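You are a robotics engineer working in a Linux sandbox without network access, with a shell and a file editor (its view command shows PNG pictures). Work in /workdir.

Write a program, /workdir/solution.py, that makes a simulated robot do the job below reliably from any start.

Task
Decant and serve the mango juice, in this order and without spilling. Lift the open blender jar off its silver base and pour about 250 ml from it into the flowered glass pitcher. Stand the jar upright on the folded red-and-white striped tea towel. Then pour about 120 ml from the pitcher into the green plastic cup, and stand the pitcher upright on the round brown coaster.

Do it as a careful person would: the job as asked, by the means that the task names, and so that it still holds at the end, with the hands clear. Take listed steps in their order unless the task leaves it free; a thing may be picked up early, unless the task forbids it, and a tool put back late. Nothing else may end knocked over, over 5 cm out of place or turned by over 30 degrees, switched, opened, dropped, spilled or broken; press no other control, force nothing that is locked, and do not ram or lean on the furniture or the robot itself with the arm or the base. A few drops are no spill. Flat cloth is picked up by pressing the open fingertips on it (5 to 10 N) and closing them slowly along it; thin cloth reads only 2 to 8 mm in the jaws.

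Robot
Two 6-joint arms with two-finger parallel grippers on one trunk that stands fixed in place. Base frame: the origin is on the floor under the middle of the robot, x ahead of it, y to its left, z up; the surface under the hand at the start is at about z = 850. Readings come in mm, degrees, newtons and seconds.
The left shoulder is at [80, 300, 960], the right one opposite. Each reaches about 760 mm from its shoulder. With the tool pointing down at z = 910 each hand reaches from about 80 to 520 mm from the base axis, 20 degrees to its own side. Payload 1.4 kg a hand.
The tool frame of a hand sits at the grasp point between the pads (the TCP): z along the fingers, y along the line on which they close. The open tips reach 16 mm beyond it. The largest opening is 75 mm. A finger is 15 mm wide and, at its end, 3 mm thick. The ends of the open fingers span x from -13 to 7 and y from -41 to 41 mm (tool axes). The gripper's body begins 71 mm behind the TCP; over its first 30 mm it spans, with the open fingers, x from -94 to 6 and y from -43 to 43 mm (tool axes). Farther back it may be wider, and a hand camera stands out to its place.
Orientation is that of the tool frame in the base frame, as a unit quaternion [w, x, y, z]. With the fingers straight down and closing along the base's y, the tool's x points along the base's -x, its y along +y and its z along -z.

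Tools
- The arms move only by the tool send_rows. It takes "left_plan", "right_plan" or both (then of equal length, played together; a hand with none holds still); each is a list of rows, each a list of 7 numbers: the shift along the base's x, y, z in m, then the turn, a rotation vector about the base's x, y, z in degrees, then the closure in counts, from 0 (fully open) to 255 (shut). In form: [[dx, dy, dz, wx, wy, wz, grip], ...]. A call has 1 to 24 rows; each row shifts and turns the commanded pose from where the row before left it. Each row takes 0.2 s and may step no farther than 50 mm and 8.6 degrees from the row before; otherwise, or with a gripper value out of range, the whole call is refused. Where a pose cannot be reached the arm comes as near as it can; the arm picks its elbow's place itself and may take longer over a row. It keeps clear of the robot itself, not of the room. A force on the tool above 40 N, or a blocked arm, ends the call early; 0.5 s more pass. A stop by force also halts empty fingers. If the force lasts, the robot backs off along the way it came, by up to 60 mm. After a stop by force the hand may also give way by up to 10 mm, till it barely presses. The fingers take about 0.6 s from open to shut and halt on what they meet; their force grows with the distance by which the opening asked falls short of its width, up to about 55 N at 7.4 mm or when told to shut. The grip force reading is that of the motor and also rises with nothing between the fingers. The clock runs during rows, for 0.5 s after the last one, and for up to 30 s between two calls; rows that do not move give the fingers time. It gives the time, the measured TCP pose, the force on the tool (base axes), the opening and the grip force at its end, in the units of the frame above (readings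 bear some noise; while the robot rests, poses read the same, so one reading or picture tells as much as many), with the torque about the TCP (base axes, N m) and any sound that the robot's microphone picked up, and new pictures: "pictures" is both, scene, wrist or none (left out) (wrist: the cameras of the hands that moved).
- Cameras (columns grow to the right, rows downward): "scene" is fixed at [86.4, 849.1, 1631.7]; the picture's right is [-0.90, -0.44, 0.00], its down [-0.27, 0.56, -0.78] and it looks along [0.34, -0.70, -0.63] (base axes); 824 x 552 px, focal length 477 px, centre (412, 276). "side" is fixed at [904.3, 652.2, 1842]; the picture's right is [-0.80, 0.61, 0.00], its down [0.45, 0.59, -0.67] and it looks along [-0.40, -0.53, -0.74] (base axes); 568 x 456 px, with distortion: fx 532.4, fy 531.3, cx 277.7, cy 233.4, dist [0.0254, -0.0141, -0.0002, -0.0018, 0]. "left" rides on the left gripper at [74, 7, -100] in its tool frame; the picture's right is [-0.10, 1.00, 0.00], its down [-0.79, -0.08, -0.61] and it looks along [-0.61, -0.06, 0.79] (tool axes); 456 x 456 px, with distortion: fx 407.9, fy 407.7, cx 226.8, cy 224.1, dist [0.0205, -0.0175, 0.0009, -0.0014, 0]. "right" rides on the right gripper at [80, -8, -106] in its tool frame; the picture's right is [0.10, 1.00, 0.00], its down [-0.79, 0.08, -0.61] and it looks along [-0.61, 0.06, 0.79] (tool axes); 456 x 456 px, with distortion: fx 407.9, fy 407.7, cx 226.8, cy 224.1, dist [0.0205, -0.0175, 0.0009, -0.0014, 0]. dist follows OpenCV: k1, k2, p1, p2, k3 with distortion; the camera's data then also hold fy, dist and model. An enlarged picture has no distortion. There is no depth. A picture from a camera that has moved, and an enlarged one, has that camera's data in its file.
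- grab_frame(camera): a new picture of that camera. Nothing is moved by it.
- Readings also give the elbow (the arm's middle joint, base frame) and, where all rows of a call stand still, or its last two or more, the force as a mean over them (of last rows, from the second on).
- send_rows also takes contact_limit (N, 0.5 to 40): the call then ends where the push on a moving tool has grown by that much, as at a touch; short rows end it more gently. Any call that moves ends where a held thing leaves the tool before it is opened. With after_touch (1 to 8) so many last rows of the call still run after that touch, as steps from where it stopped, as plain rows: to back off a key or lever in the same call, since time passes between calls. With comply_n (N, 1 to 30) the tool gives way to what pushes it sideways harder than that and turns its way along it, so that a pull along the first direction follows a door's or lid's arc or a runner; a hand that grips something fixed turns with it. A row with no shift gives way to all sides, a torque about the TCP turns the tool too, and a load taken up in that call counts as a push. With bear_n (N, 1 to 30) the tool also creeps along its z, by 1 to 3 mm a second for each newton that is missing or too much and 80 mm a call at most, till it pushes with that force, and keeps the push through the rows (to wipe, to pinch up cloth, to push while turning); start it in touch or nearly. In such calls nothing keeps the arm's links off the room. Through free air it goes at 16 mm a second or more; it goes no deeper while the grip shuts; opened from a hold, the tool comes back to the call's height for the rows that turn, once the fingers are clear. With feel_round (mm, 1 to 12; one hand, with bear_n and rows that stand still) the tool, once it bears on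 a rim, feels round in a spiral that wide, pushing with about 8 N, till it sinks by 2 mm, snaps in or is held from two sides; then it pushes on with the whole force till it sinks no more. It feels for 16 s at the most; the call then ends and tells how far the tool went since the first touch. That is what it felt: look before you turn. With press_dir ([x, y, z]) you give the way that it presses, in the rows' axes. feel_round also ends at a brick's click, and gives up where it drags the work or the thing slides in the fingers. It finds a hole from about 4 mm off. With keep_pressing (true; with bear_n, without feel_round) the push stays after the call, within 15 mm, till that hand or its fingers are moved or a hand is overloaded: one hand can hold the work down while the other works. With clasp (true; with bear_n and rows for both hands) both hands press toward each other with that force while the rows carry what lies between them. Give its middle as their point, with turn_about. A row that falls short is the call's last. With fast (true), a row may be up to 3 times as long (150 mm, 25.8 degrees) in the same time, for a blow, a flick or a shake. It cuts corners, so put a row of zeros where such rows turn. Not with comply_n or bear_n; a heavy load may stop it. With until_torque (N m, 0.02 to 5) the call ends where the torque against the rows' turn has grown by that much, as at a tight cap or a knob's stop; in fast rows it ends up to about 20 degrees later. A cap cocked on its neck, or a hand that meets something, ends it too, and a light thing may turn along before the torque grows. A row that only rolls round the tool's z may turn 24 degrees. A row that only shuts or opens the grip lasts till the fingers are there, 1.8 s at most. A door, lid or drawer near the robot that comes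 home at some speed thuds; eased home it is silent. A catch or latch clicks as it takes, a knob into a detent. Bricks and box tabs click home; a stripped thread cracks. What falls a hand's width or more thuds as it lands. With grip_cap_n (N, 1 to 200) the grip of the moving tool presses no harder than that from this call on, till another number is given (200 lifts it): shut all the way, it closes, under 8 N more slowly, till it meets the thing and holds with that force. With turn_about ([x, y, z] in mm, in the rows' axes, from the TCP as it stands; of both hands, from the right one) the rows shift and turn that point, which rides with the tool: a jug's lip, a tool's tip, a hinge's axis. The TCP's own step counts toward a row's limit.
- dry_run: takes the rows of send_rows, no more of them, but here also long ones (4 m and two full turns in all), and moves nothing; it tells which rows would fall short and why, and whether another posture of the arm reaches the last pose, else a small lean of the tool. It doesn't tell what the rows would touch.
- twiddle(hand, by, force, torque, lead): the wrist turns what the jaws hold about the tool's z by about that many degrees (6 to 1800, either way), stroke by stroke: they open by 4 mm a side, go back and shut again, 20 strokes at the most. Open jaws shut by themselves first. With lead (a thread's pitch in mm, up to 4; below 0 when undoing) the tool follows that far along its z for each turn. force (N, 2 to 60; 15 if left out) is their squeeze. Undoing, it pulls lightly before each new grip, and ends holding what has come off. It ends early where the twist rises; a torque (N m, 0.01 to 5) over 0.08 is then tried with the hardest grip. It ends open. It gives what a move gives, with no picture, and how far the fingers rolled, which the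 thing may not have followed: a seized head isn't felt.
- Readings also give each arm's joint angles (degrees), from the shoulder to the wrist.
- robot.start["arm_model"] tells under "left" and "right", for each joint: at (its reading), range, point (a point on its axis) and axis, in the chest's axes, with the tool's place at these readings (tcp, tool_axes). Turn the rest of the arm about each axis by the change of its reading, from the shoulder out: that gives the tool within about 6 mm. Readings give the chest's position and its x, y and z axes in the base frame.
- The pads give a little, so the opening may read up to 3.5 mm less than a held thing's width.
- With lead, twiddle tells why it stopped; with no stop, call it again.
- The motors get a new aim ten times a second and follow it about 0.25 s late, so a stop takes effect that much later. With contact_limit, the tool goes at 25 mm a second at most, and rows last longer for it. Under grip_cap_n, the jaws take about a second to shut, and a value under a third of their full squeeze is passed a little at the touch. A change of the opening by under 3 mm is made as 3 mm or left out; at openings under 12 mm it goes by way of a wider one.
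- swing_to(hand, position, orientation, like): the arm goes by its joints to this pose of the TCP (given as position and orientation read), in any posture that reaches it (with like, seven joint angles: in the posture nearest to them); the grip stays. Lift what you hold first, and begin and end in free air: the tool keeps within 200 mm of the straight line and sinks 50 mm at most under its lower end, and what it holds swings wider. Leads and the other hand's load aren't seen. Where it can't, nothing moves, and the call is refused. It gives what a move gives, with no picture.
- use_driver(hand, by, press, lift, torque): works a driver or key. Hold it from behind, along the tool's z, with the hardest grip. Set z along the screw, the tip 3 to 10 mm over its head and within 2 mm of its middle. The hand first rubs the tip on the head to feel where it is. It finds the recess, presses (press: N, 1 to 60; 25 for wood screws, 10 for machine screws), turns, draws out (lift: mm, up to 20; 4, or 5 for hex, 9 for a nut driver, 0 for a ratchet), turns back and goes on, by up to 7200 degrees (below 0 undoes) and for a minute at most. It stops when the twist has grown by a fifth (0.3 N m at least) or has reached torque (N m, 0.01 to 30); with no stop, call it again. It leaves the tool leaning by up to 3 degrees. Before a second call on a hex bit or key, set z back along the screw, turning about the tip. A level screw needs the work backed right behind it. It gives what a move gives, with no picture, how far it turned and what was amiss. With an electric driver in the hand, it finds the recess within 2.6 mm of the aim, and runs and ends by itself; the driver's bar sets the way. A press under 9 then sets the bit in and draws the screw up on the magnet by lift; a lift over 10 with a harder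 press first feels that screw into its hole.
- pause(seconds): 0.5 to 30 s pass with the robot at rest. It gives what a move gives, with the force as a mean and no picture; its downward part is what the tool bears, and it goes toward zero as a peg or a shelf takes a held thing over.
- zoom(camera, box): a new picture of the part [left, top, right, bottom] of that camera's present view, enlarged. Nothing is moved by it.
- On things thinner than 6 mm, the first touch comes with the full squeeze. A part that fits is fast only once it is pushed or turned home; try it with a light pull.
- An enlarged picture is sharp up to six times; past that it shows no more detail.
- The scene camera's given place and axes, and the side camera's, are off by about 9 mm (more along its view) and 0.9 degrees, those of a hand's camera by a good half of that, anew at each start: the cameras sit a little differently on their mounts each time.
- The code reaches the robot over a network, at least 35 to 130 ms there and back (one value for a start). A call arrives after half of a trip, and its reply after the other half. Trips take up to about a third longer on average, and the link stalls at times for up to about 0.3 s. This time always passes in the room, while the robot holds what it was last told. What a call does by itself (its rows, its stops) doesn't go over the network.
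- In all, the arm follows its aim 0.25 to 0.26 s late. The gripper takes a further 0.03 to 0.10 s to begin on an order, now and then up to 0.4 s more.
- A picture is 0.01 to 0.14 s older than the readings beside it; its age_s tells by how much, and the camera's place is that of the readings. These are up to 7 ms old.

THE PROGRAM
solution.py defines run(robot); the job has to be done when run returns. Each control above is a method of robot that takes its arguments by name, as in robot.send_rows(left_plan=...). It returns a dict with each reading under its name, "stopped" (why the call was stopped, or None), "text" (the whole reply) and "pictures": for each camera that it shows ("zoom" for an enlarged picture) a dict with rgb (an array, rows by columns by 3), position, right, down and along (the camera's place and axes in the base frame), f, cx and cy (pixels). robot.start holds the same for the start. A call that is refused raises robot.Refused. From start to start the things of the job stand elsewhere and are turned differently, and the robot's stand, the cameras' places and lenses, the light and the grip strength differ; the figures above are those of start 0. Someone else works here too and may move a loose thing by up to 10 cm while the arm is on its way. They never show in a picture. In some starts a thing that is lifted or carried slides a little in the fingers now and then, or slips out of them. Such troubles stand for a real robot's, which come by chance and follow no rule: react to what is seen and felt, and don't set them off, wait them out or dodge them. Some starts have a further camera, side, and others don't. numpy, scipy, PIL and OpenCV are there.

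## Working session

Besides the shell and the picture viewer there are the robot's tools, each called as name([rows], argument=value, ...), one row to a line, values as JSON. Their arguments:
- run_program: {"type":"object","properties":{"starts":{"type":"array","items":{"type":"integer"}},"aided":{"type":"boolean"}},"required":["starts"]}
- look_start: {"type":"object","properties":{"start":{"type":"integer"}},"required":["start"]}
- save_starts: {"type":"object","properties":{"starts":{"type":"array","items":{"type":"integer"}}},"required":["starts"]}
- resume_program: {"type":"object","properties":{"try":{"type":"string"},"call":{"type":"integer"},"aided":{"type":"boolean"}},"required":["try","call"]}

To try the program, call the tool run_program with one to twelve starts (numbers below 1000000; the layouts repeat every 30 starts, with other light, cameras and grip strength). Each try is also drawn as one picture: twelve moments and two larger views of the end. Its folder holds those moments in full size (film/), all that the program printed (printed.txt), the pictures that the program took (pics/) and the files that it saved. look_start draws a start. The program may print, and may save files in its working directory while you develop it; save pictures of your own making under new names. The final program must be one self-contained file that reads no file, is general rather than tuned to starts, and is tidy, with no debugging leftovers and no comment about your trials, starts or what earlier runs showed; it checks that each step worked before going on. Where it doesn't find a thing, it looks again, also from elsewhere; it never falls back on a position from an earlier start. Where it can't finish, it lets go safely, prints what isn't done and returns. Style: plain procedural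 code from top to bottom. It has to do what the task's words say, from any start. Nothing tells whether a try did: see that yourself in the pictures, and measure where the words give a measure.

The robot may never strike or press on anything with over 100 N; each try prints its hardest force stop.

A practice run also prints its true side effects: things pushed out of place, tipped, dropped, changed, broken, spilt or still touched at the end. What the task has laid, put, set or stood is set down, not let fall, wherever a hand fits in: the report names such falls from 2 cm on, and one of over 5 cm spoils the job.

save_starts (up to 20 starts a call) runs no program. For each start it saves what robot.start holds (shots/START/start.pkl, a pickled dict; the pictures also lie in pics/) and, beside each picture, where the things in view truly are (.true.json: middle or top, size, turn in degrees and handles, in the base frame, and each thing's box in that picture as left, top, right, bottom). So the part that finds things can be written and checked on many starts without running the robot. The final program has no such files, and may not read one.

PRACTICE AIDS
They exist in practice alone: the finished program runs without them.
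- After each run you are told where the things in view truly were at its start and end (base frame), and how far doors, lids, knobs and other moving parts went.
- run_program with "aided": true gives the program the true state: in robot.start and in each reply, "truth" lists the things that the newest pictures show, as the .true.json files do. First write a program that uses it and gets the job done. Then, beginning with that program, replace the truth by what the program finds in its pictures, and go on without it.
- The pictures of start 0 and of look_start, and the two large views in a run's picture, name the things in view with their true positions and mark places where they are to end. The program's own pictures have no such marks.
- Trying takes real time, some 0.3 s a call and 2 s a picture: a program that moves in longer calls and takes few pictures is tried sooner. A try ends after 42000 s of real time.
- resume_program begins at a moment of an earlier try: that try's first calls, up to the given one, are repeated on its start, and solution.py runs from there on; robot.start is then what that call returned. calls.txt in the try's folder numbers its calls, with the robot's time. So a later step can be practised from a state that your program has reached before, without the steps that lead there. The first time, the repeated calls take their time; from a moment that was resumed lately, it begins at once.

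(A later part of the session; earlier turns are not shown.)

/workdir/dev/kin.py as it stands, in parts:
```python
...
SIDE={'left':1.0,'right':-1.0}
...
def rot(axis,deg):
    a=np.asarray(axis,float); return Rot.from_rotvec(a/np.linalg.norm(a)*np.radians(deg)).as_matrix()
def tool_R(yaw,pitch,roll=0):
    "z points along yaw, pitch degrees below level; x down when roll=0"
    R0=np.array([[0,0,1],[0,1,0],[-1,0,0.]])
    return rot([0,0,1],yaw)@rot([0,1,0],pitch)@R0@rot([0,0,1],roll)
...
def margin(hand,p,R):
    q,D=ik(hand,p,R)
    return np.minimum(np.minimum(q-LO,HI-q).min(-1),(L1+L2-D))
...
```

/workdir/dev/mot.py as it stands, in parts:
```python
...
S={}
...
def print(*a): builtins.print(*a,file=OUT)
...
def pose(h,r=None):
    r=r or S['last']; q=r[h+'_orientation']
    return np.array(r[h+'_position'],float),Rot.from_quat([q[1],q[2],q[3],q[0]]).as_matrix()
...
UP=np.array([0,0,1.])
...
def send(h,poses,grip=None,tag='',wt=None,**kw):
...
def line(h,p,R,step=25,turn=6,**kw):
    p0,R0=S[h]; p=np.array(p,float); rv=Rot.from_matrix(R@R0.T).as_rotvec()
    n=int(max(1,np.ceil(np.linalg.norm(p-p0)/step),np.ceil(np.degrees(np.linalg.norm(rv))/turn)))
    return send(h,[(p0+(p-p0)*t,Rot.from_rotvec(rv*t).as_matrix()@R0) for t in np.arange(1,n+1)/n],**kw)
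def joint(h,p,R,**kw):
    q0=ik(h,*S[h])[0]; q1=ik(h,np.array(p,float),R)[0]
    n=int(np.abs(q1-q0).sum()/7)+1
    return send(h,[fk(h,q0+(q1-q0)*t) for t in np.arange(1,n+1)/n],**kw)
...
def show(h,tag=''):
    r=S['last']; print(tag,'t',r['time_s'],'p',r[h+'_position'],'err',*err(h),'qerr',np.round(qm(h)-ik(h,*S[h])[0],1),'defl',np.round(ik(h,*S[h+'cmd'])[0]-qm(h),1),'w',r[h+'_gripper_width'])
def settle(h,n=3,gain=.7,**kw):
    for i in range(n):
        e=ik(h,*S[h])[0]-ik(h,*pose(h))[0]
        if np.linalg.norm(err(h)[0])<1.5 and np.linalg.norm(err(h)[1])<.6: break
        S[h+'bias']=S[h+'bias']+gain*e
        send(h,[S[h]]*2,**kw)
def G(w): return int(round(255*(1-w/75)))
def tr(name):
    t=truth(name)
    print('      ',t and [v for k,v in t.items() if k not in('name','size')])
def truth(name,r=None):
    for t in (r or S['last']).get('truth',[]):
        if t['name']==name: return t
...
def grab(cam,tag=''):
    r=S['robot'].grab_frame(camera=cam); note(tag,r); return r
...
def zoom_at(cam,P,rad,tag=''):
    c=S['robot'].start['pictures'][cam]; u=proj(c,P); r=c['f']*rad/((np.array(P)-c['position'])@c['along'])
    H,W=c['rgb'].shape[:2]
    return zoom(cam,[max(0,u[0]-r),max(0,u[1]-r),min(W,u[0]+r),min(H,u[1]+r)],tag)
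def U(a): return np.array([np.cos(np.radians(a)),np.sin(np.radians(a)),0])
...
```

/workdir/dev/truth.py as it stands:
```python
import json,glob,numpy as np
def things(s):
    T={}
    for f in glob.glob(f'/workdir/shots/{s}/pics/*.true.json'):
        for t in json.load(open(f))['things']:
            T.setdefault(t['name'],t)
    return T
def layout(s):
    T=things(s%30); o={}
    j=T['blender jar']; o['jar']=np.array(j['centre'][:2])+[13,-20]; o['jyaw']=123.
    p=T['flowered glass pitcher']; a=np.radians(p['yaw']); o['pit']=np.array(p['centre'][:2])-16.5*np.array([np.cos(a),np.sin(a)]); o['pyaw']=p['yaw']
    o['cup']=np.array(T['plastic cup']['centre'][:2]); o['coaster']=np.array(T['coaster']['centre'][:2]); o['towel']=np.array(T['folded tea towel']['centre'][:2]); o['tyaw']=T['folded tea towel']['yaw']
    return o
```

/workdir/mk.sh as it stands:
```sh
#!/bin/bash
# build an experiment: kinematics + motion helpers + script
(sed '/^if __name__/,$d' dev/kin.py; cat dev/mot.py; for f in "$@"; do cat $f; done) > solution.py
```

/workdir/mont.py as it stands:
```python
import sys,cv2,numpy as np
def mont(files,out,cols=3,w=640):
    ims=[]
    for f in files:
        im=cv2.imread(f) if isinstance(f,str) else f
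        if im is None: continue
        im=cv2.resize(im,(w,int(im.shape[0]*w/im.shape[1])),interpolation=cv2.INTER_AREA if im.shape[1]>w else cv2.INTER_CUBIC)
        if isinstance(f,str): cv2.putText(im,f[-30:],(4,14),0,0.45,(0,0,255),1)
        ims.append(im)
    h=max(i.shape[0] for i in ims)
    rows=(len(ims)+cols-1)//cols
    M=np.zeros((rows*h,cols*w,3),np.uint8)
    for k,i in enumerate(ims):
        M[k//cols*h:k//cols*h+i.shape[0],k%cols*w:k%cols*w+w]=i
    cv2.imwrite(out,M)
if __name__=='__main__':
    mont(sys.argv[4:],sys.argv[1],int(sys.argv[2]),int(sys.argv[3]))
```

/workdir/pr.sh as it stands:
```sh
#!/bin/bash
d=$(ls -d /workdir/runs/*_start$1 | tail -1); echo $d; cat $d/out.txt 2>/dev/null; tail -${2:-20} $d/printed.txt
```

View /workdir/v/m1.jpg

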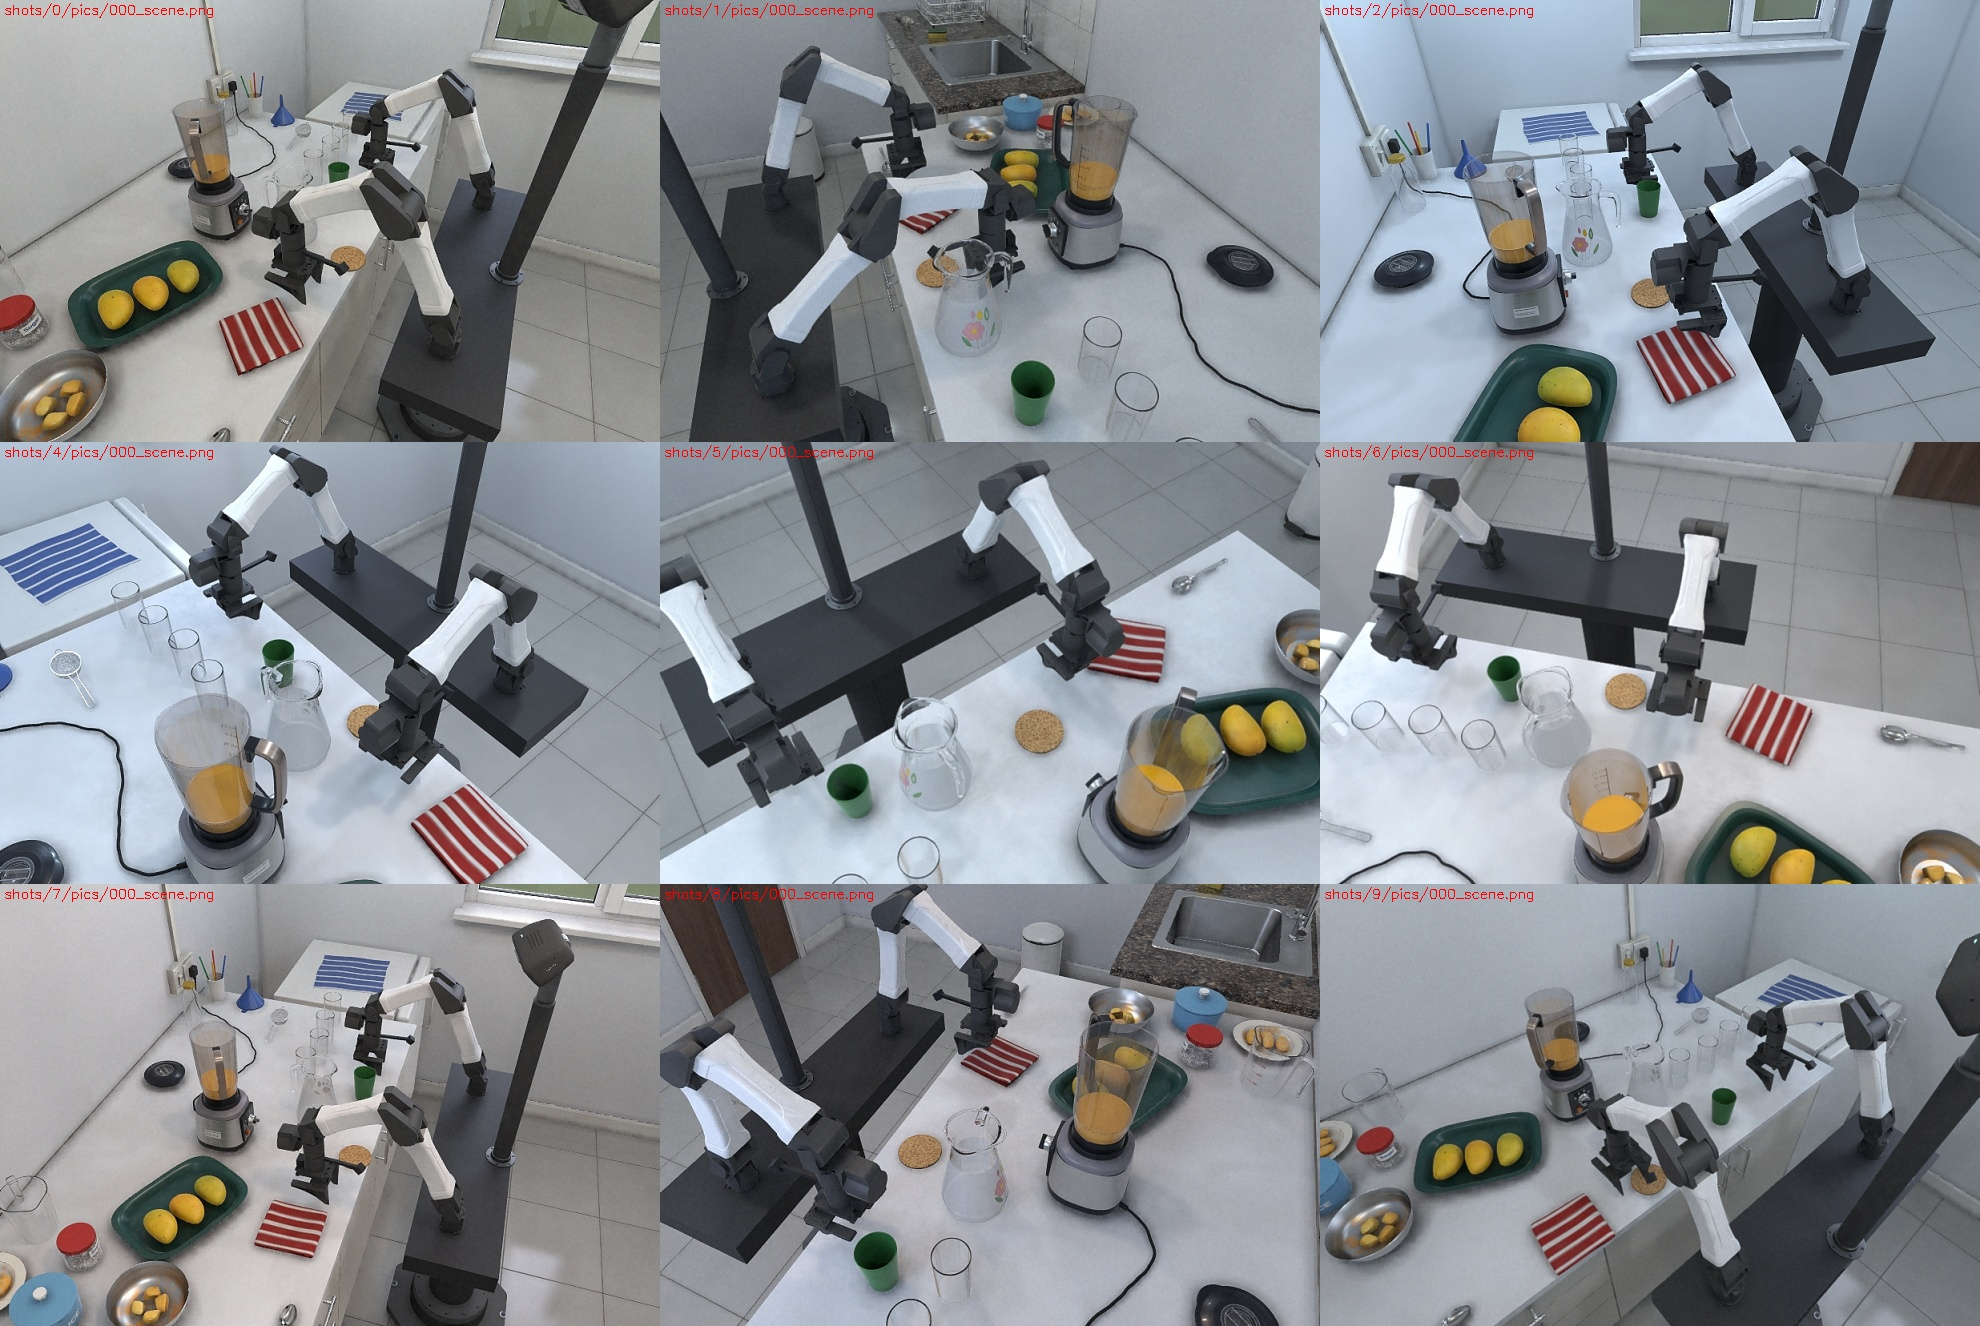

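```bash
cd /workdir && python3 mont.py v/m1.jpg 3 660 runs/003_start1/pics/00{1,2}_zoom.png runs/003_start2/pics/00{1,2}_zoom.png runs/003_start14/pics/00{1,2}_zoom.png  runs/004_start3/pics/015_right.png runs/004_start3/pics/025_left.png runs/004_start3/pics/020_right.png
```

```text
(no output)
```

View /workdir/v/m1.jpg

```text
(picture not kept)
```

```bash
cd /workdir && cat > dev/lay.py <<'E'
import sys; sys.path.insert(0,'dev')
from truth import *
for s in range(30):
    o=layout(s); print(s,*[f"{k}={np.round(v).astype(int).tolist()}" for k,v in o.items() if k!='jyaw'])
E
python3 dev/lay.py; cat dev/reach2.py | head -50
```

```text
0 jar=[790, 150] pit=[555, 100] pyaw=5 cup=[534, -171] coaster=[368, 126] towel=[456, 447] tyaw=-127
1 jar=[790, -150] pit=[436, -307] pyaw=5 cup=[487, -512] coaster=[420, -113] towel=[441, 144] tyaw=33
2 jar=[790, 150] pit=[640, -33] pyaw=171 cup=[432, -190] coaster=[502, 160] towel=[476, 364] tyaw=11
3 jar=[790, 200] pit=[542, 56] pyaw=101 cup=[535, -108] coaster=[378, 166] towel=[469, 348] tyaw=93
4 jar=[790, 250] pit=[554, 128] pyaw=-81 cup=[467, -57] coaster=[391, 176] towel=[428, 494] tyaw=174
5 jar=[790, 150] pit=[482, -64] pyaw=3 cup=[441, -214] coaster=[512, 163] towel=[456, 451] tyaw=132
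6 jar=[790, 250] pit=[559, 55] pyaw=-12 cup=[458, -98] coaster=[401, 167] towel=[418, 511] tyaw=-108
7 jar=[790, 150] pit=[536, -8] pyaw=-6 cup=[424, -163] coaster=[376, 127] towel=[470, 437] tyaw=91
8 jar=[740, 0] pit=[534, -133] pyaw=98 cup=[454, -363] coaster=[366, -72] towel=[407, 300] tyaw=77
9 jar=[790, 250] pit=[622, 67] pyaw=7 cup=[426, -68] coaster=[399, 247] towel=[403, 491] tyaw=177
10 jar=[790, 150] pit=[438, 19] pyaw=14 cup=[416, -183] coaster=[470, 181] towel=[439, 430] tyaw=69
11 jar=[790, 150] pit=[648, -29] pyaw=178 cup=[495, -172] coaster=[422, 57] towel=[412, 244] tyaw=-10
12 jar=[790, 150] pit=[574, 27] pyaw=100 cup=[428, -70] coaster=[389, 168] towel=[428, 464] tyaw=-29
13 jar=[790, 100] pit=[603, -87] pyaw=2 cup=[394, -128] coaster=[381, 76] towel=[462, 382] tyaw=-109
14 jar=[740, 100] pit=[574, -94] pyaw=-7 cup=[332, -94] coaster=[332, 98] towel=[398, 307] tyaw=-10
15 jar=[790, 150] pit=[558, 51] pyaw=94 cup=[455, -190] coaster=[397, 88] towel=[437, 422] tyaw=130
16 jar=[790, 250] pit=[559, 229] pyaw=-82 cup=[481, -9] coaster=[400, 196] towel=[449, 468] tyaw=140
17 jar=[790, 150] pit=[665, -34] pyaw=-8 cup=[503, -139] coaster=[420, 171] towel=[459, 419] tyaw=-110
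18 jar=[790, 100] pit=[590, 32] pyaw=-95 cup=[436, -104] coaster=[394, 33] towel=[479, 293] tyaw=-158
19 jar=[790, 200] pit=[539, 173] pyaw=19 cup=[429, 16] coaster=[376, 210] towel=[473, 483] tyaw=160
20 jar=[790, 350] pit=[550, 212] pyaw=-90 cup=[370, 145] coaster=[379, 274] towel=[430, 534] tyaw=-8
21 jar=[790, 150] pit=[564, -21] pyaw=82 cup=[416, -194] coaster=[390, 63] towel=[420, 300] tyaw=158
22 jar=[740, -100] pit=[525, -236] pyaw=102 cup=[441, -371] coaster=[351, -151] towel=[363, 166] tyaw=-153
23 jar=[740, 0] pit=[545, -181] pyaw=1 cup=[371, -235] coaster=[364, -79] towel=[369, 249] tyaw=-19
24 jar=[790, 150] pit=[576, 45] pyaw=111 cup=[407, -191] coaster=[392, 94] towel=[414, 294] tyaw=126
25 jar=[790, 200] pit=[550, 62] pyaw=-90 cup=[434, -148] coaster=[396, 105] towel=[454, 403] tyaw=127
26 jar=[790, 150] pit=[547, -27] pyaw=-2 cup=[402, -141] coaster=[489, 158] towel=[430, 456] tyaw=166
27 jar=[790, 250] pit=[607, 62] pyaw=-173 cup=[412, -114] coaster=[386, 259] towel=[413, 502] tyaw=-84
28 jar=[790, 150] pit=[554, 50] pyaw=-8 cup=[403, -121] coaster=[393, 140] towel=[445, 393] tyaw=-62
29 jar=[790, -250] pit=[586, -377] pyaw=-174 cup=[394, -607] coaster=[383, -276] towel=[414, -54] tyaw=-163
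import sys; sys.path.insert(0,'dev')
from kin import *; from truth import *
U=lambda a:np.array([np.cos(np.radians(a)),np.sin(np.radians(a)),0])
for s in range(30):
    o=layout(s); c=np.r_[o['pit'],850]; line=f"{s:2d} {np.round(o['pit'])} {o['pyaw']:5.0f} "
    for h in SIDE:
        best=[]
        for sg in(1,-1):
            b=max((margin(h,c+92*U(o['pyaw'])+[0,0,140]+12*U(o['pyaw']-90*sg),tool_R(o['pyaw']-90*sg,p)),p) for p in(0,10,20,30))
            best.append(f"{b[0]:4.0f}@{b[1]:2d}")
        line+=f'| {h} handle '+' '.join(best)
        for p in(30,45):
            ok=[y for y in range(-180,180,10) if max(margin(h,c+43*U(y+sg*90)+[0,0,205],tool_R(y,p)) for sg in(1,-1))>10]
            line+=f" rim{p} "+(f"{min(ok):4d}..{max(ok):3d}" if ok else '    none ')
    print(line)
```

```bash
cd /workdir && cat > dev/e7.py <<'E'
def main(robot):
    PN='flowered glass pitcher'; up=UP
    P=truth(PN) or truth(PN,grab('side')); c=np.array([*P['centre'][:2],850])-16.5*U(P['yaw']); py=P['yaw']
    for h in SIDE: line(h,S[h][0]+[0,0,120],S[h][1]); joint(h,[330,330*SIDE[h],1150],tool_R(0,40))
    x=c[0]
    if x<500:   h,kind,y0,pitch,turn,sg='right','t',-10,40,70,-1
    elif x<545: h,kind,y0,pitch,turn,sg='right','t',0,30,70,-1
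    elif x<560: h,kind,y0,pitch,turn,sg='left','s',py,45,-60,1
    else:       h,kind,y0,pitch,turn,sg='right','t',15,20,40,-1
    if kind=='t':
        R=tool_R(y0,pitch)
        R=rot(U(y0),-sg*10)@R
        g=c+40*U(y0+sg*90)+(216-12)*up+8*U(y0); pre=g+40*up
    else:
        R=tool_R(y0,pitch,90); g=c-47*U(y0)+203*up; pre=g-50*R[:,2]
    print(c,py,h,kind,'margin',margin(h,g,R),margin(h,pre,R))
    joint(h,pre+30*up,R,grip=G(36)); line(h,pre,R); settle(h)
    line(h,g,R,step=8,pictures='both'); show(h,'in'); tr(PN); zoom_at('scene',g,150)
    send(h,[S[h]]*5,grip=255,pictures='both'); show(h,'shut'); tr(PN); zoom_at('scene',g,150)
    S[h]=pose(h); S[h+'com']=R.T@(c+95*up+8*U(py)-g)
    line(h,S[h][0]+3*up,S[h][1],wt=8.2,step=.5,pictures='both'); show(h,'lift'); tr(PN)
    line(h,S[h][0]+15*up,S[h][1],step=3,pictures='both'); show(h,'lift'); tr(PN); zoom_at('scene',g-100*up,250)
    p0,R0=S[h]
    ps=[(c+rot(up,a)@(p0-c)+[-60*a/turn,0,0],rot(up,a)@R0) for a in np.linspace(0,turn,20)]
    print([round(float(margin(h,*x))) for x in ps])
    send(h,ps,pictures='both'); show(h,'turned'); tr(PN)
    line(h,S[h][0]-18*up,S[h][1],step=3,pictures='both'); show(h,'down'); tr(PN)
    send(h,[S[h]]*6,wt=0,pictures='both'); show(h,'unl'); tr(PN)
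    send(h,[S[h]]*4,grip=G(36),pictures='both'); show(h,'open'); tr(PN)
    line(h,S[h][0]+(50*up if kind=='t' else -50*S[h][1][:,2]),S[h][1],step=8,pictures='both'); tr(PN)
E
./mk.sh dev/e7.py
```

```text
(no output)
```

run_program(starts=[5,7,0,17], aided=true)

```text
start 5: the program ran to its end; ended at 38 s after 20 calls; force stops 0; side effects: none; picture: runs/010_start5/film.png
truly, at the start (base frame, mm): blender jar middle [777.0, 170.0, 1116.0], turned 123.0 degrees; flowered glass pitcher middle [498.0, -63.0, 958.0], turned 3.0 degrees; folded tea towel middle [456.0, 451.0, 858.0], turned 132.0 degrees; plastic cup middle [441.0, -214.0, 900.0], turned -169.0 degrees; coaster middle [512.0, 163.0, 853.0], turned -77.0 degrees; drinking glass middle [625.0, -300.0, 912.0], turned -70.0 degrees; pulse button middle [703.0, 170.0, 902.0], slid to -0.0 (shut 0.0, open 3.0); mango middle [718.0, 398.0, 883.0], turned -28.0 degrees; blender speed dial middle [695.0, 150.0, 936.0], turned to 0.0 degrees (shut 0.0, open 120.0); drinking glass middle [635.0, -180.0, 912.0], turned -90.0 degrees; drinking glass middle [640.0, -420.0, 912.0], turned -50.0 degrees; mango middle [750.0, 477.0, 884.0], turned -20.0 degrees; top counter drawer middle [563.0, 640.0, 735.0], slid to 0.0 (shut 0.0, open 475.0); right counter cupboard door middle [364.0, -393.0, 485.0], turned to 0.0 degrees (shut 0.0, open 108.0); spoon middle [390.0, 750.0, 859.0], turned -90.0 degrees; green tray middle [781.0, 464.0, 864.0], turned -115.0 degrees
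truly, at the end (base frame, mm): blender jar middle [777.0, 170.0, 1116.0], turned 123.0 degrees; flowered glass pitcher middle [440.0, -53.0, 958.0], turned 70.0 degrees; folded tea towel middle [456.0, 451.0, 858.0], turned 132.0 degrees; plastic cup middle [441.0, -214.0, 900.0], turned -169.0 degrees; coaster middle [512.0, 163.0, 853.0], turned -77.0 degrees; drinking glass middle [635.0, -180.0, 912.0], turned -90.0 degrees; drinking glass middle [625.0, -300.0, 912.0], turned -70.0 degrees; blender speed dial middle [695.0, 150.0, 936.0], turned to 0.0 degrees (shut 0.0, open 120.0); pulse button middle [703.0, 170.0, 902.0], slid to -0.0 (shut 0.0, open 3.0); blender base middle [790.0, 150.0, 931.0], turned -90.0 degrees; drinking glass middle [640.0, -420.0, 912.0], turned -50.0 degrees
truly, parts that move: pulse button slides from 0 (shut) to 3 (open) mm: -0 at the start, -0 to -0 on the way, -0 at the end; blender speed dial turns from 0 (shut) to 120 (open) degrees: 0 at the start, 0 to 0 on the way, 0 at the end; top counter drawer slides from 0 (shut) to 475 (open) mm: 0 at the start, 0 to 0 on the way, 0 at the end; right counter cupboard door turns from 0 (shut) to 108 (open) degrees: 0 at the start, 0 to 0 on the way, 0 at the end

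start 7: the program ran to its end; ended at 41 s after 21 calls; force stops 0; side effects: none; picture: runs/010_start7/film.png
truly, at the start (base frame, mm): blender jar middle [777.0, 170.0, 1116.0], turned 123.0 degrees; flowered glass pitcher middle [552.0, -10.0, 958.0], turned -6.0 degrees; folded tea towel middle [470.0, 437.0, 858.0], turned 91.0 degrees; plastic cup middle [424.0, -163.0, 900.0], turned 26.0 degrees; coaster middle [376.0, 127.0, 853.0], turned 108.0 degrees; drinking glass middle [625.0, -300.0, 912.0], turned -70.0 degrees; drinking glass middle [635.0, -180.0, 912.0], turned -90.0 degrees; drinking glass middle [640.0, -420.0, 912.0], turned -50.0 degrees; blender speed dial middle [695.0, 150.0, 936.0], turned to 0.0 degrees (shut 0.0, open 120.0); mango middle [718.0, 398.0, 883.0], turned -28.0 degrees; drinking glass middle [650.0, -550.0, 912.0], turned -30.0 degrees; mango middle [750.0, 477.0, 884.0], turned -20.0 degrees; top counter drawer middle [563.0, 640.0, 735.0], slid to 0.0 (shut 0.0, open 475.0); right counter cupboard door middle [364.0, -393.0, 485.0], turned to 0.0 degrees (shut 0.0, open 108.0); green tray middle [781.0, 464.0, 864.0], turned -115.0 degrees; spoon middle [390.0, 750.0, 859.0], turned -90.0 degrees
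truly, at the end (base frame, mm): blender jar middle [777.0, 170.0, 1116.0], turned 123.0 degrees; flowered glass pitcher middle [515.0, 6.0, 958.0], turned 53.0 degrees; folded tea towel middle [470.0, 437.0, 858.0], turned 91.0 degrees; plastic cup middle [424.0, -163.0, 900.0], turned 26.0 degrees; coaster middle [376.0, 127.0, 853.0], turned 108.0 degrees; drinking glass middle [635.0, -180.0, 912.0], turned -90.0 degrees; blender speed dial middle [695.0, 150.0, 936.0], turned to 0.0 degrees (shut 0.0, open 120.0); pulse button middle [703.0, 170.0, 902.0], slid to -0.0 (shut 0.0, open 3.0); blender base middle [790.0, 150.0, 931.0], turned -90.0 degrees; drinking glass middle [625.0, -300.0, 912.0], turned -70.0 degrees
truly, parts that move: blender speed dial turns from 0 (shut) to 120 (open) degrees: 0 at the start, 0 to 0 on the way, 0 at the end; top counter drawer slides from 0 (shut) to 475 (open) mm: 0 at the start, 0 to 0 on the way, 0 at the end; right counter cupboard door turns from 0 (shut) to 108 (open) degrees: 0 at the start, 0 to 0 on the way, 0 at the end; pulse button slides from 0 (shut) to 3 (open) mm: -0 at the start, -0 to -0 on the way, -0 at the end

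start 0: the program ran to its end; ended at 43 s after 22 calls; force stops 0; side effects: none; picture: runs/010_start0/film.png
truly, at the start (base frame, mm): blender jar middle [777.0, 170.0, 1116.0], turned 123.0 degrees; flowered glass pitcher middle [571.0, 101.0, 958.0], turned 5.0 degrees; folded tea towel middle [456.0, 447.0, 858.0], turned -127.0 degrees; plastic cup middle [534.0, -171.0, 900.0], turned 37.0 degrees; coaster middle [368.0, 126.0, 853.0], turned 5.0 degrees; drinking glass middle [625.0, -300.0, 912.0], turned -70.0 degrees; drinking glass middle [635.0, -180.0, 912.0], turned -90.0 degrees; drinking glass middle [640.0, -420.0, 912.0], turned -50.0 degrees; pulse button middle [703.0, 170.0, 902.0], slid to -0.0 (shut 0.0, open 3.0); blender speed dial middle [695.0, 150.0, 936.0], turned to 0.0 degrees (shut 0.0, open 120.0); mango middle [718.0, 398.0, 883.0], turned -28.0 degrees; drinking glass middle [650.0, -550.0, 912.0], turned -30.0 degrees; mango middle [750.0, 477.0, 884.0], turned -20.0 degrees; top counter drawer middle [563.0, 640.0, 735.0], slid to 0.0 (shut 0.0, open 475.0); right counter cupboard door middle [364.0, -393.0, 485.0], turned to 0.0 degrees (shut 0.0, open 108.0); green tray middle [781.0, 464.0, 864.0], turned -115.0 degrees
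truly, at the end (base frame, mm): blender jar middle [777.0, 171.0, 1116.0], turned 123.0 degrees; flowered glass pitcher middle [540.0, 11.0, 960.0], turned -53.0 degrees; folded tea towel middle [456.0, 447.0, 858.0], turned -127.0 degrees; plastic cup middle [534.0, -171.0, 900.0], turned 37.0 degrees; coaster middle [368.0, 126.0, 853.0], turned 5.0 degrees; blender speed dial middle [695.0, 151.0, 936.0], turned to 0.0 degrees (shut 0.0, open 120.0); pulse button middle [704.0, 170.0, 902.0], slid to -0.0 (shut 0.0, open 3.0); blender base middle [790.0, 150.0, 931.0], turned -90.0 degrees; drinking glass middle [625.0, -300.0, 912.0], turned -70.0 degrees; drinking glass middle [640.0, -420.0, 912.0], turned -50.0 degrees; mango middle [718.0, 398.0, 883.0], turned -28.0 degrees; drinking glass middle [635.0, -180.0, 912.0], turned -90.0 degrees
truly, parts that move: pulse button slides from 0 (shut) to 3 (open) mm: -0 at the start, -0 to -0 on the way, -0 at the end; blender speed dial turns from 0 (shut) to 120 (open) degrees: 0 at the start, 0 to 0 on the way, 0 at the end; top counter drawer slides from 0 (shut) to 475 (open) mm: 0 at the start, 0 to 0 on the way, 0 at the end; right counter cupboard door turns from 0 (shut) to 108 (open) degrees: 0 at the start, 0 to 0 on the way, 0 at the end

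start 17: the program ran to its end; ended at 43 s after 22 calls; force stops 0; side effects: none; picture: runs/010_start17/film.png
truly, at the start (base frame, mm): blender jar middle [777.0, 170.0, 1116.0], turned 123.0 degrees; flowered glass pitcher middle [681.0, -36.0, 958.0], turned -8.0 degrees; folded tea towel middle [459.0, 419.0, 858.0], turned -110.0 degrees; plastic cup middle [503.0, -139.0, 900.0], turned 142.0 degrees; coaster middle [420.0, 171.0, 853.0], turned 44.0 degrees; drinking glass middle [625.0, -300.0, 912.0], turned -70.0 degrees; drinking glass middle [635.0, -180.0, 912.0], turned -90.0 degrees; drinking glass middle [640.0, -420.0, 912.0], turned -50.0 degrees; pulse button middle [703.0, 170.0, 902.0], slid to -0.0 (shut 0.0, open 3.0); blender speed dial middle [695.0, 150.0, 936.0], turned to 0.0 degrees (shut 0.0, open 120.0); mango middle [718.0, 398.0, 883.0], turned -28.0 degrees; drinking glass middle [650.0, -550.0, 912.0], turned -30.0 degrees; mango middle [750.0, 477.0, 884.0], turned -20.0 degrees; top counter drawer middle [563.0, 640.0, 735.0], slid to 0.0 (shut 0.0, open 475.0); right counter cupboard door middle [364.0, -393.0, 485.0], turned to 0.0 degrees (shut 0.0, open 108.0); green tray middle [781.0, 464.0, 864.0], turned -115.0 degrees
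truly, at the end (base frame, mm): blender jar middle [777.0, 170.0, 1116.0], turned 123.0 degrees; flowered glass pitcher middle [640.0, -28.0, 958.0], turned 22.0 degrees; folded tea towel middle [459.0, 419.0, 858.0], turned -110.0 degrees; plastic cup middle [503.0, -139.0, 900.0], turned 142.0 degrees; coaster middle [420.0, 171.0, 853.0], turned 44.0 degrees; drinking glass middle [635.0, -180.0, 912.0], turned -90.0 degrees; blender speed dial middle [695.0, 150.0, 936.0], turned to 0.0 degrees (shut 0.0, open 120.0); pulse button middle [703.0, 170.0, 902.0], slid to -0.0 (shut 0.0, open 3.0); blender base middle [790.0, 150.0, 931.0], turned -90.0 degrees; drinking glass middle [625.0, -300.0, 912.0], turned -70.0 degrees; drinking glass middle [640.0, -420.0, 912.0], turned -50.0 degrees
truly, parts that move: pulse button slides from 0 (shut) to 3 (open) mm: -0 at the start, -0 to -0 on the way, -0 at the end; blender speed dial turns from 0 (shut) to 120 (open) degrees: 0 at the start, 0 to 0 on the way, 0 at the end; top counter drawer slides from 0 (shut) to 475 (open) mm: 0 at the start, 0 to 0 on the way, 0 at the end; right counter cupboard door turns from 0 (shut) to 108 (open) degrees: 0 at the start, 0 to 0 on the way, 0 at the end
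```

```bash
cd /workdir; for s in 5 7 0 17; do ./pr.sh $s 0 | cut -c1-220; done
```

```text
/workdir/runs/010_start5
[481.52261268 -63.86354328 850.        ] 3.0 right t margin 52.281088553316415 42.696935065860124
in t 20.6 p [483.0, -104.6, 1053.5] err [ 0.5  0.  -0.5] [ 0.1 -0.1 -0. ] qerr [-0.1  0.2 -0.1 -0.1  0.   0.1] defl [ 0.2 -0.8  0.5 -0.3  0.3  0.2] w 36.0
       [[498.0, -63.0, 958.0], 3.0, 0, [850.0, 1066.0], [[572.0, -60.0, 990.0]]]
shut t 22.7 p [483.8, -105.8, 1054.5] err [ 1.3 -1.2  0.5] [ 0.3 -0.4 -0.7] qerr [-0.1  0.1 -0.1 -0.2  0.3  0.5] defl [ 0.2 -0.7  0.5 -0.2 -0.  -0.2] w 6.3
       [[500.0, -59.0, 960.0], 1.0, 2, [848.0, 1072.0], [[574.0, -57.0, 990.0]]]
lift t 24.6 p [484.0, -104.3, 1059.9] err [0.2 1.5 2.4] [ 1.3 -0.4 -0.4] qerr [-0.1 -0.3  0.2 -0.5 -0.3  0.9] defl [ 0.2 -3.1 -3.3 -7.1  1.1  1.3] w 6.3
       [[500.0, -61.0, 962.0], 1.0, 4, [847.0, 1076.0], [[574.0, -57.0, 992.0]]]
lift t 26.2 p [483.2, -104.2, 1077.9] err [-0.6  1.6  5.4] [ 1.3 -0.7 -0.3] qerr [ 0.  -0.6 -0.  -0.3 -0.3  0.9] defl [ 0.1 -1.8 -3.1 -7.2  1.1  1.3] w 6.3
       [[500.0, -62.0, 981.0], 1.0, 4, [867.0, 1094.0], [[574.0, -58.0, 1011.0]]]
[48, 50, 52, 53, 54, 54, 55, 55, 55, 54, 54, 53, 52, 51, 49, 48, 46, 43, 41, 38]
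turned t 30.9 p [455.2, -75.3, 1076.7] err [-6.5  0.8  4.2] [1.1 0.6 0.1] qerr [-0.1 -1.1  0.9  0.  -1.2  0.7] defl [-0.1 -0.9 -3.5 -3.2 -3.5  0.8] w 6.3
       [[427.0, -42.0, 972.0], 71.0, 8, [852.0, 1092.0], [[447.0, 30.0, 1000.0]]]
down t 32.7 p [454.9, -75.7, 1068.3] err [-6.8  0.4 13.8] [1.6 0.  0.4] qerr [-0.2 -1.4 -0.6  1.  -1.6  0.6] defl [ 0.  -1.9 -0.7 -5.2 -3.1  0.9] w 6.3
       [[428.0, -43.0, 964.0], 71.0, 8, [845.0, 1084.0], [[448.0, 29.0, 993.0]]]
unl t 34.5 p [456.7, -77.7, 1065.5] err [-5.  -1.6 11. ] [ 1.1 -0.4 -0.2] qerr [-0.3 -1.7  0.3  0.1 -0.7  0.6] defl [ 0.1  1.   0.2 -0.6  0.4 -1. ] w 6.3
       [[429.0, -44.0, 964.0], 70.0, 7, [845.0, 1082.0], [[451.0, 27.0, 992.0]]]
open t 36.1 p [459.8, -79.9, 1061.5] err [-1.9 -3.8  7. ] [ 0.2 -0.8 -0.6] qerr [-0.3 -1.3  0.4  0.   0.3  0.2] defl [ 0.1  0.6  0.1 -0.5 -0.6 -0.6] w 36.4
       [[437.0, -49.0, 960.0], 70.0, 2, [848.0, 1072.0], [[461.0, 21.0, 990.0]]]
       [[440.0, -53.0, 958.0], 70.0, 0, [850.0, 1066.0], [[465.0, 17.0, 990.0]]]
/workdir/runs/010_start7
[535.59038873  -8.27528036 850.        ] -6.0 right t margin 64.86689556686943 58.44283137247726
in t 24.0 p [544.8, -47.0, 1055.5] err [1.2 1.3 1.5] [ 0.1  0.1 -0.1] qerr [ 0.   0.5 -1.2  0.8  0.1  0.2] defl [ 0.1 -0.9  0.6 -0.8  0.3 -0. ] w 36.0
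       [[552.0, -10.0, 958.0], -6.0, 0, [850.0, 1066.0], [[625.0, -18.0, 990.0]]]
shut t 25.9 p [545.7, -50.1, 1056.5] err [ 2.1 -1.8  2.5] [ 0.2 -0.5 -1. ] qerr [-0.1  0.1 -0.6  0.1  0.8  0.4] defl [ 0.2 -0.5 -0.  -0.1 -0.4 -0.2] w 8.7
       [[553.0, -7.0, 959.0], -6.0, 1, [850.0, 1069.0], [[626.0, -14.0, 992.0]]]
lift t 27.8 p [545.4, -43.0, 1070.2] err [-0.3  7.1 10.7] [ 2.7 -0.7  0.2] qerr [ 0.2 -0.3 -1.2  0.  -1.   1.8] defl [-0.1 -3.4 -3.3 -8.4  1.8  0.4] w 7.5
       [[556.0, -8.0, 966.0], -6.0, 8, [846.0, 1087.0], [[627.0, -12.0, 1003.0]]]
lift t 29.4 p [546.5, -44.6, 1088.3] err [ 0.8  5.5 13.8] [ 2.3 -1.5 -0.2] qerr [ 0.3 -0.3 -1.2 -0.4 -0.1  1.4] defl [-0.2 -2.1 -3.2 -8.   0.9  0.8] w 7.5
       [[559.0, -11.0, 985.0], -7.0, 8, [863.0, 1107.0], [[630.0, -16.0, 1023.0]]]
[64, 65, 67, 67, 68, 68, 69, 68, 68, 67, 66, 65, 64, 62, 58, 55, 52, 48, 41, 34]
turned t 34.0 p [513.0, -11.2, 1083.9] err [-5.4  1.9  9.4] [ 1.2  0.7 -0.1] qerr [ 0.2 -1.1  0.3 -0.3 -0.8  1.7] defl [-0.3 -1.1 -4.  -3.  -3.8 -0.2] w 7.5
       [[492.0, 18.0, 978.0], 63.0, 10, [855.0, 1102.0], [[520.0, 84.0, 1015.0]]]
down t 35.9 p [514.5, -12.7, 1073.4] err [-3.9  0.4 16.9] [ 1.4 -0.   0.1] qerr [-0.1 -0.8 -1.7  1.2 -1.1  1.2] defl [-0.  -2.6 -0.8 -5.6 -3.5  0.3] w 7.5
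       [[495.0, 16.0, 968.0], 63.0, 11, [844.0, 1092.0], [[522.0, 82.0, 1005.0]]]
unl t 37.6 p [515.2, -14.2, 1070.6] err [-3.2 -1.1 14.1] [ 1.5 -0.2  0.2] qerr [-0.3 -1.1 -0.6  0.3 -1.2  0.9] defl [ 0.2  0.7 -0.1 -0.3  1.  -1.3] w 7.5
       [[496.0, 15.0, 968.0], 63.0, 10, [844.0, 1092.0], [[523.0, 80.0, 1005.0]]]
open t 39.3 p [522.6, -17.5, 1066.3] err [ 4.2 -4.4  9.8] [ 0.1 -2.  -0.8] qerr [-0.4 -0.9 -0.3 -0.6  0.7 -0.2] defl [ 0.3  0.5 -0.4  0.6 -0.9 -0.2] w 35.7
       [[508.0, 10.0, 962.0], 53.0, 4, [849.0, 1075.0], [[550.0, 71.0, 994.0]]]
       [[515.0, 6.0, 958.0], 53.0, 0, [850.0, 1066.0], [[560.0, 64.0, 990.0]]]
/workdir/runs/010_start0
[554.56278748  99.56193024 850.        ] 5.0 left s margin 41.376458964857065 33.05398907472045
in t 25.6 p [506.3, 96.0, 1057.8] err [-1.4  0.5  4.8] [-0.5 -0.3  0.1] qerr [ 0.  -0.6 -0.2  0.2 -0.   0.2] defl [-0.2  0.9 -0.3  0.1 -0.4 -0.1] w 36.1
       [[571.0, 101.0, 958.0], 5.0, 0, [850.0, 1066.0], [[645.0, 108.0, 990.0]]]
shut t 27.5 p [510.1, 94.4, 1063.0] err [ 2.4 -1.1 10. ] [-0.7 -1.4 -0.3] qerr [ 0.  -0.5 -0.8 -0.5  0.1 -0.5] defl [-0.2  0.8  0.3  0.8 -0.5  0.6] w 13.4
       [[579.0, 91.0, 960.0], -4.0, 1, [850.0, 1069.0], [[652.0, 85.0, 993.0]]]
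lift t 29.5 p [506.3, 93.9, 1068.2] err [-3.8 -0.5  2.2] [-0.   0.9 -0.8] qerr [ 0.1 -0.3 -0.7  1.6 -0.9 -0.3] defl [-0.4 -2.2 -3.3 -7.4  5.8 -1.1] w 5.6
       [[609.0, 91.0, 992.0], -5.0, 24, [856.0, 1128.0], [[663.0, 84.0, 1051.0]]]
lift t 31.1 p [504.8, 94.1, 1080.8] err [-5.3 -0.3 -0.2] [-0.   1.5 -1.1] qerr [ 0.  -0.4 -0.4  1.8 -1.4 -0.3] defl [-0.3 -2.  -3.6 -7.6  6.3 -1.1] w 5.6
       [[606.0, 90.0, 1003.0], -5.0, 23, [868.0, 1139.0], [[661.0, 83.0, 1062.0]]]
[37, 40, 43, 45, 47, 45, 42, 39, 36, 33, 30, 27, 24, 21, 17, 14, 11, 7, 3, -1]
turned t 35.8 p [466.3, 136.3, 1085.9] err [-1.6  0.8  4.9] [ 0.1 -0.1  2.3] qerr [ 0.9 -0.9  0.1 -0.4  2.2  2.6] defl [-1.1 -1.2 -4.5 -8.1 -5.7 -4. ] w 4.5
       [[520.0, 47.0, 1011.0], -65.0, 26, [874.0, 1149.0], [[541.0, -2.0, 1072.0]]]
down t 37.6 p [467.8, 136.8, 1068.5] err [-0.1  1.3  5.5] [ 0.3 -0.3  2. ] qerr [ 0.7 -0.7 -0.3 -0.1  2.   2.1] defl [-0.9 -2.8 -2.7 -9.7 -5.5 -3.5] w 4.5
       [[521.0, 47.0, 993.0], -65.0, 25, [855.0, 1131.0], [[542.0, -2.0, 1054.0]]]
unl t 39.4 p [460.6, 140.6, 1053.0] err [ -7.3   5.1 -10. ] [1.3 2.6 2.8] qerr [ 0.7 -0.6  1.1  1.2  2.5  2.7] defl [-0.9  0.1 -1.6 -0.9 -3.  -2.6] w 4.2
       [[513.0, 52.0, 979.0], -64.0, 24, [843.0, 1114.0], [[536.0, 3.0, 1038.0]]]
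open t 41.0 p [466.4, 134.4, 1061.4] err [-1.5 -1.1 -1.6] [-0.5  0.6  1.9] qerr [ 0.8 -0.6  1.1 -1.4  1.2  2.7] defl [-1.   0.1 -1.6  1.7 -1.7 -2.6] w 36.4
       [[534.0, -17.0, 966.0], -54.0, 12, [837.0, 1094.0], [[576.0, -83.0, 986.0]]]
       [[541.0, 10.0, 960.0], -53.0, 1, [849.0, 1070.0], [[585.0, -49.0, 993.0]]]
/workdir/runs/010_start17
[664.66057687 -33.70364383 850.        ] -8.0 right t margin 33.81765174202769 14.679967881838422
in t 25.7 p [683.3, -69.6, 1058.8] err [0.6 0.7 4.8] [ 0.4 -0.5 -0.2] qerr [-0.  -0.  -0.8  0.2  0.1  0.3] defl [ 0.3 -1.2  1.4 -0.7  0.3 -0.2] w 35.8
       [[681.0, -36.0, 958.0], -8.0, 0, [850.0, 1066.0], [[754.0, -47.0, 990.0]]]
shut t 27.5 p [679.7, -63.0, 1063.9] err [-3.   7.3  9.9] [ 2.9 -0.   0.4] qerr [ 0.2 -0.5 -0.4 -0.1 -1.1  2.5] defl [ 0.1 -0.7  1.  -0.4  1.5 -2.4] w 13.8
       [[674.0, -29.0, 961.0], -3.0, 2, [848.0, 1073.0], [[747.0, -31.0, 994.0]]]
lift t 29.5 p [676.0, -57.9, 1080.0] err [-3.7  5.1 13.1] [ 2.4 -0.3  0.3] qerr [ 0.2 -0.9 -0.4  0.2 -0.8  2. ] defl [ 0.  -3.8 -2.8 -9.8  0.3  0.5] w 9.6
       [[682.0, -29.0, 968.0], -9.0, 9, [845.0, 1092.0], [[751.0, -36.0, 1009.0]]]
lift t 31.1 p [677.3, -58.3, 1101.5] err [-2.4  4.7 19.6] [ 2.3 -1.7  0.1] qerr [ 0.3 -1.1 -0.5 -0.8 -0.3  1.6] defl [-0.1 -2.8 -2.8 -8.9 -0.2  0.9] w 9.6
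       [[687.0, -30.0, 992.0], -9.0, 10, [867.0, 1117.0], [[754.0, -38.0, 1034.0]]]
[25, 26, 27, 28, 28, 28, 28, 28, 28, 27, 26, 25, 24, 23, 21, 20, 18, 16, 13, 11]
turned t 35.8 p [629.2, -42.8, 1096.0] err [-5.8  3.7 14.1] [ 1.1 -0.1  0.3] qerr [ 0.3 -1.  -0.5  0.4 -0.5  1.2] defl [-0.3 -2.5 -2.1 -6.  -2.8  0.6] w 9.6
       [[622.0, -15.0, 986.0], 31.0, 9, [862.0, 1110.0], [[680.0, 24.0, 1027.0]]]
down t 37.6 p [631.1, -43.7, 1079.2] err [-3.9  2.8 15.3] [ 1.2 -0.5  0.7] qerr [ 0.1 -0.6 -1.5  0.7 -1.   0.9] defl [-0.1 -4.3  0.1 -7.5 -2.3  0.9] w 9.6
       [[624.0, -16.0, 968.0], 32.0, 9, [844.0, 1092.0], [[681.0, 23.0, 1009.0]]]
unl t 39.4 p [632.1, -45.0, 1074.1] err [-2.9  1.5 10.2] [ 1.1 -0.   0.4] qerr [-0.1 -0.4 -0.9  0.3 -1.   1.1] defl [ 0.1 -0.8  1.6 -0.8  0.7 -1.6] w 9.6
       [[625.0, -17.0, 968.0], 31.0, 9, [844.0, 1091.0], [[683.0, 21.0, 1008.0]]]
open t 40.9 p [637.3, -52.0, 1072.1] err [ 2.3 -5.5  8.2] [-0.1 -1.3 -0.6] qerr [-0.4 -0.4 -0.8  0.3  0.4 -0.4] defl [ 0.4 -0.8  1.5 -0.8 -0.7 -0.1] w 35.8
       [[636.0, -25.0, 961.0], 23.0, 3, [848.0, 1073.0], [[702.0, 4.0, 995.0]]]
       [[640.0, -28.0, 958.0], 22.0, 0, [850.0, 1066.0], [[708.0, 0.0, 990.0]]]
```

```bash
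cd /workdir && ls runs/008_start3/pics/*_right.png | tr '\n' ' ' | sed 's#runs/008_start3/pics/##g'; python3 - <<'E'
import cv2,glob,numpy as np
from mont import mont
fs=sorted(glob.glob('runs/008_start3/pics/*_right.png'))
zs=sorted(glob.glob('runs/008_start3/pics/*_zoom.png'))
ims=[]
for f in (fs[12],fs[20],fs[-2]):
    ims.append(cv2.imread(f)[::-1,::-1].copy())
for f in (fs[12],fs[20],fs[-2]):
    a=cv2.imread(f)[::-1,::-1].astype(np.float32); c=(a[...,2]-a[...,0])/(a.sum(2)/3+20)
    ims.append(cv2.cvtColor(np.clip(128+c*500,0,255).astype(np.uint8),cv2.COLOR_GRAY2BGR))
for f in (zs[5],zs[9],zs[-1]): ims.append(cv2.imread(f))
im=np.vstack([np.hstack([cv2.resize(i,(620,int(620*i.shape[0]/i.shape[1]))) for i in ims[k:k+3]]) for k in(0,3,6)])
cv2.imwrite('v/m1.jpg',im)
E
```

```text
000_right.png 035_right.png 038_right.png 042_right.png 045_right.png 049_right.png 052_right.png 056_right.png 059_right.png 063_right.png 066_right.png 070_right.png 073_right.png 077_right.png 080_right.png 084_right.png 087_right.png 091_right.png 094_right.png 098_right.png 101_right.png 105_right.png 108_right.png 112_right.png 114_right.png 119_right.png 121_right.png 127_right.png 
```

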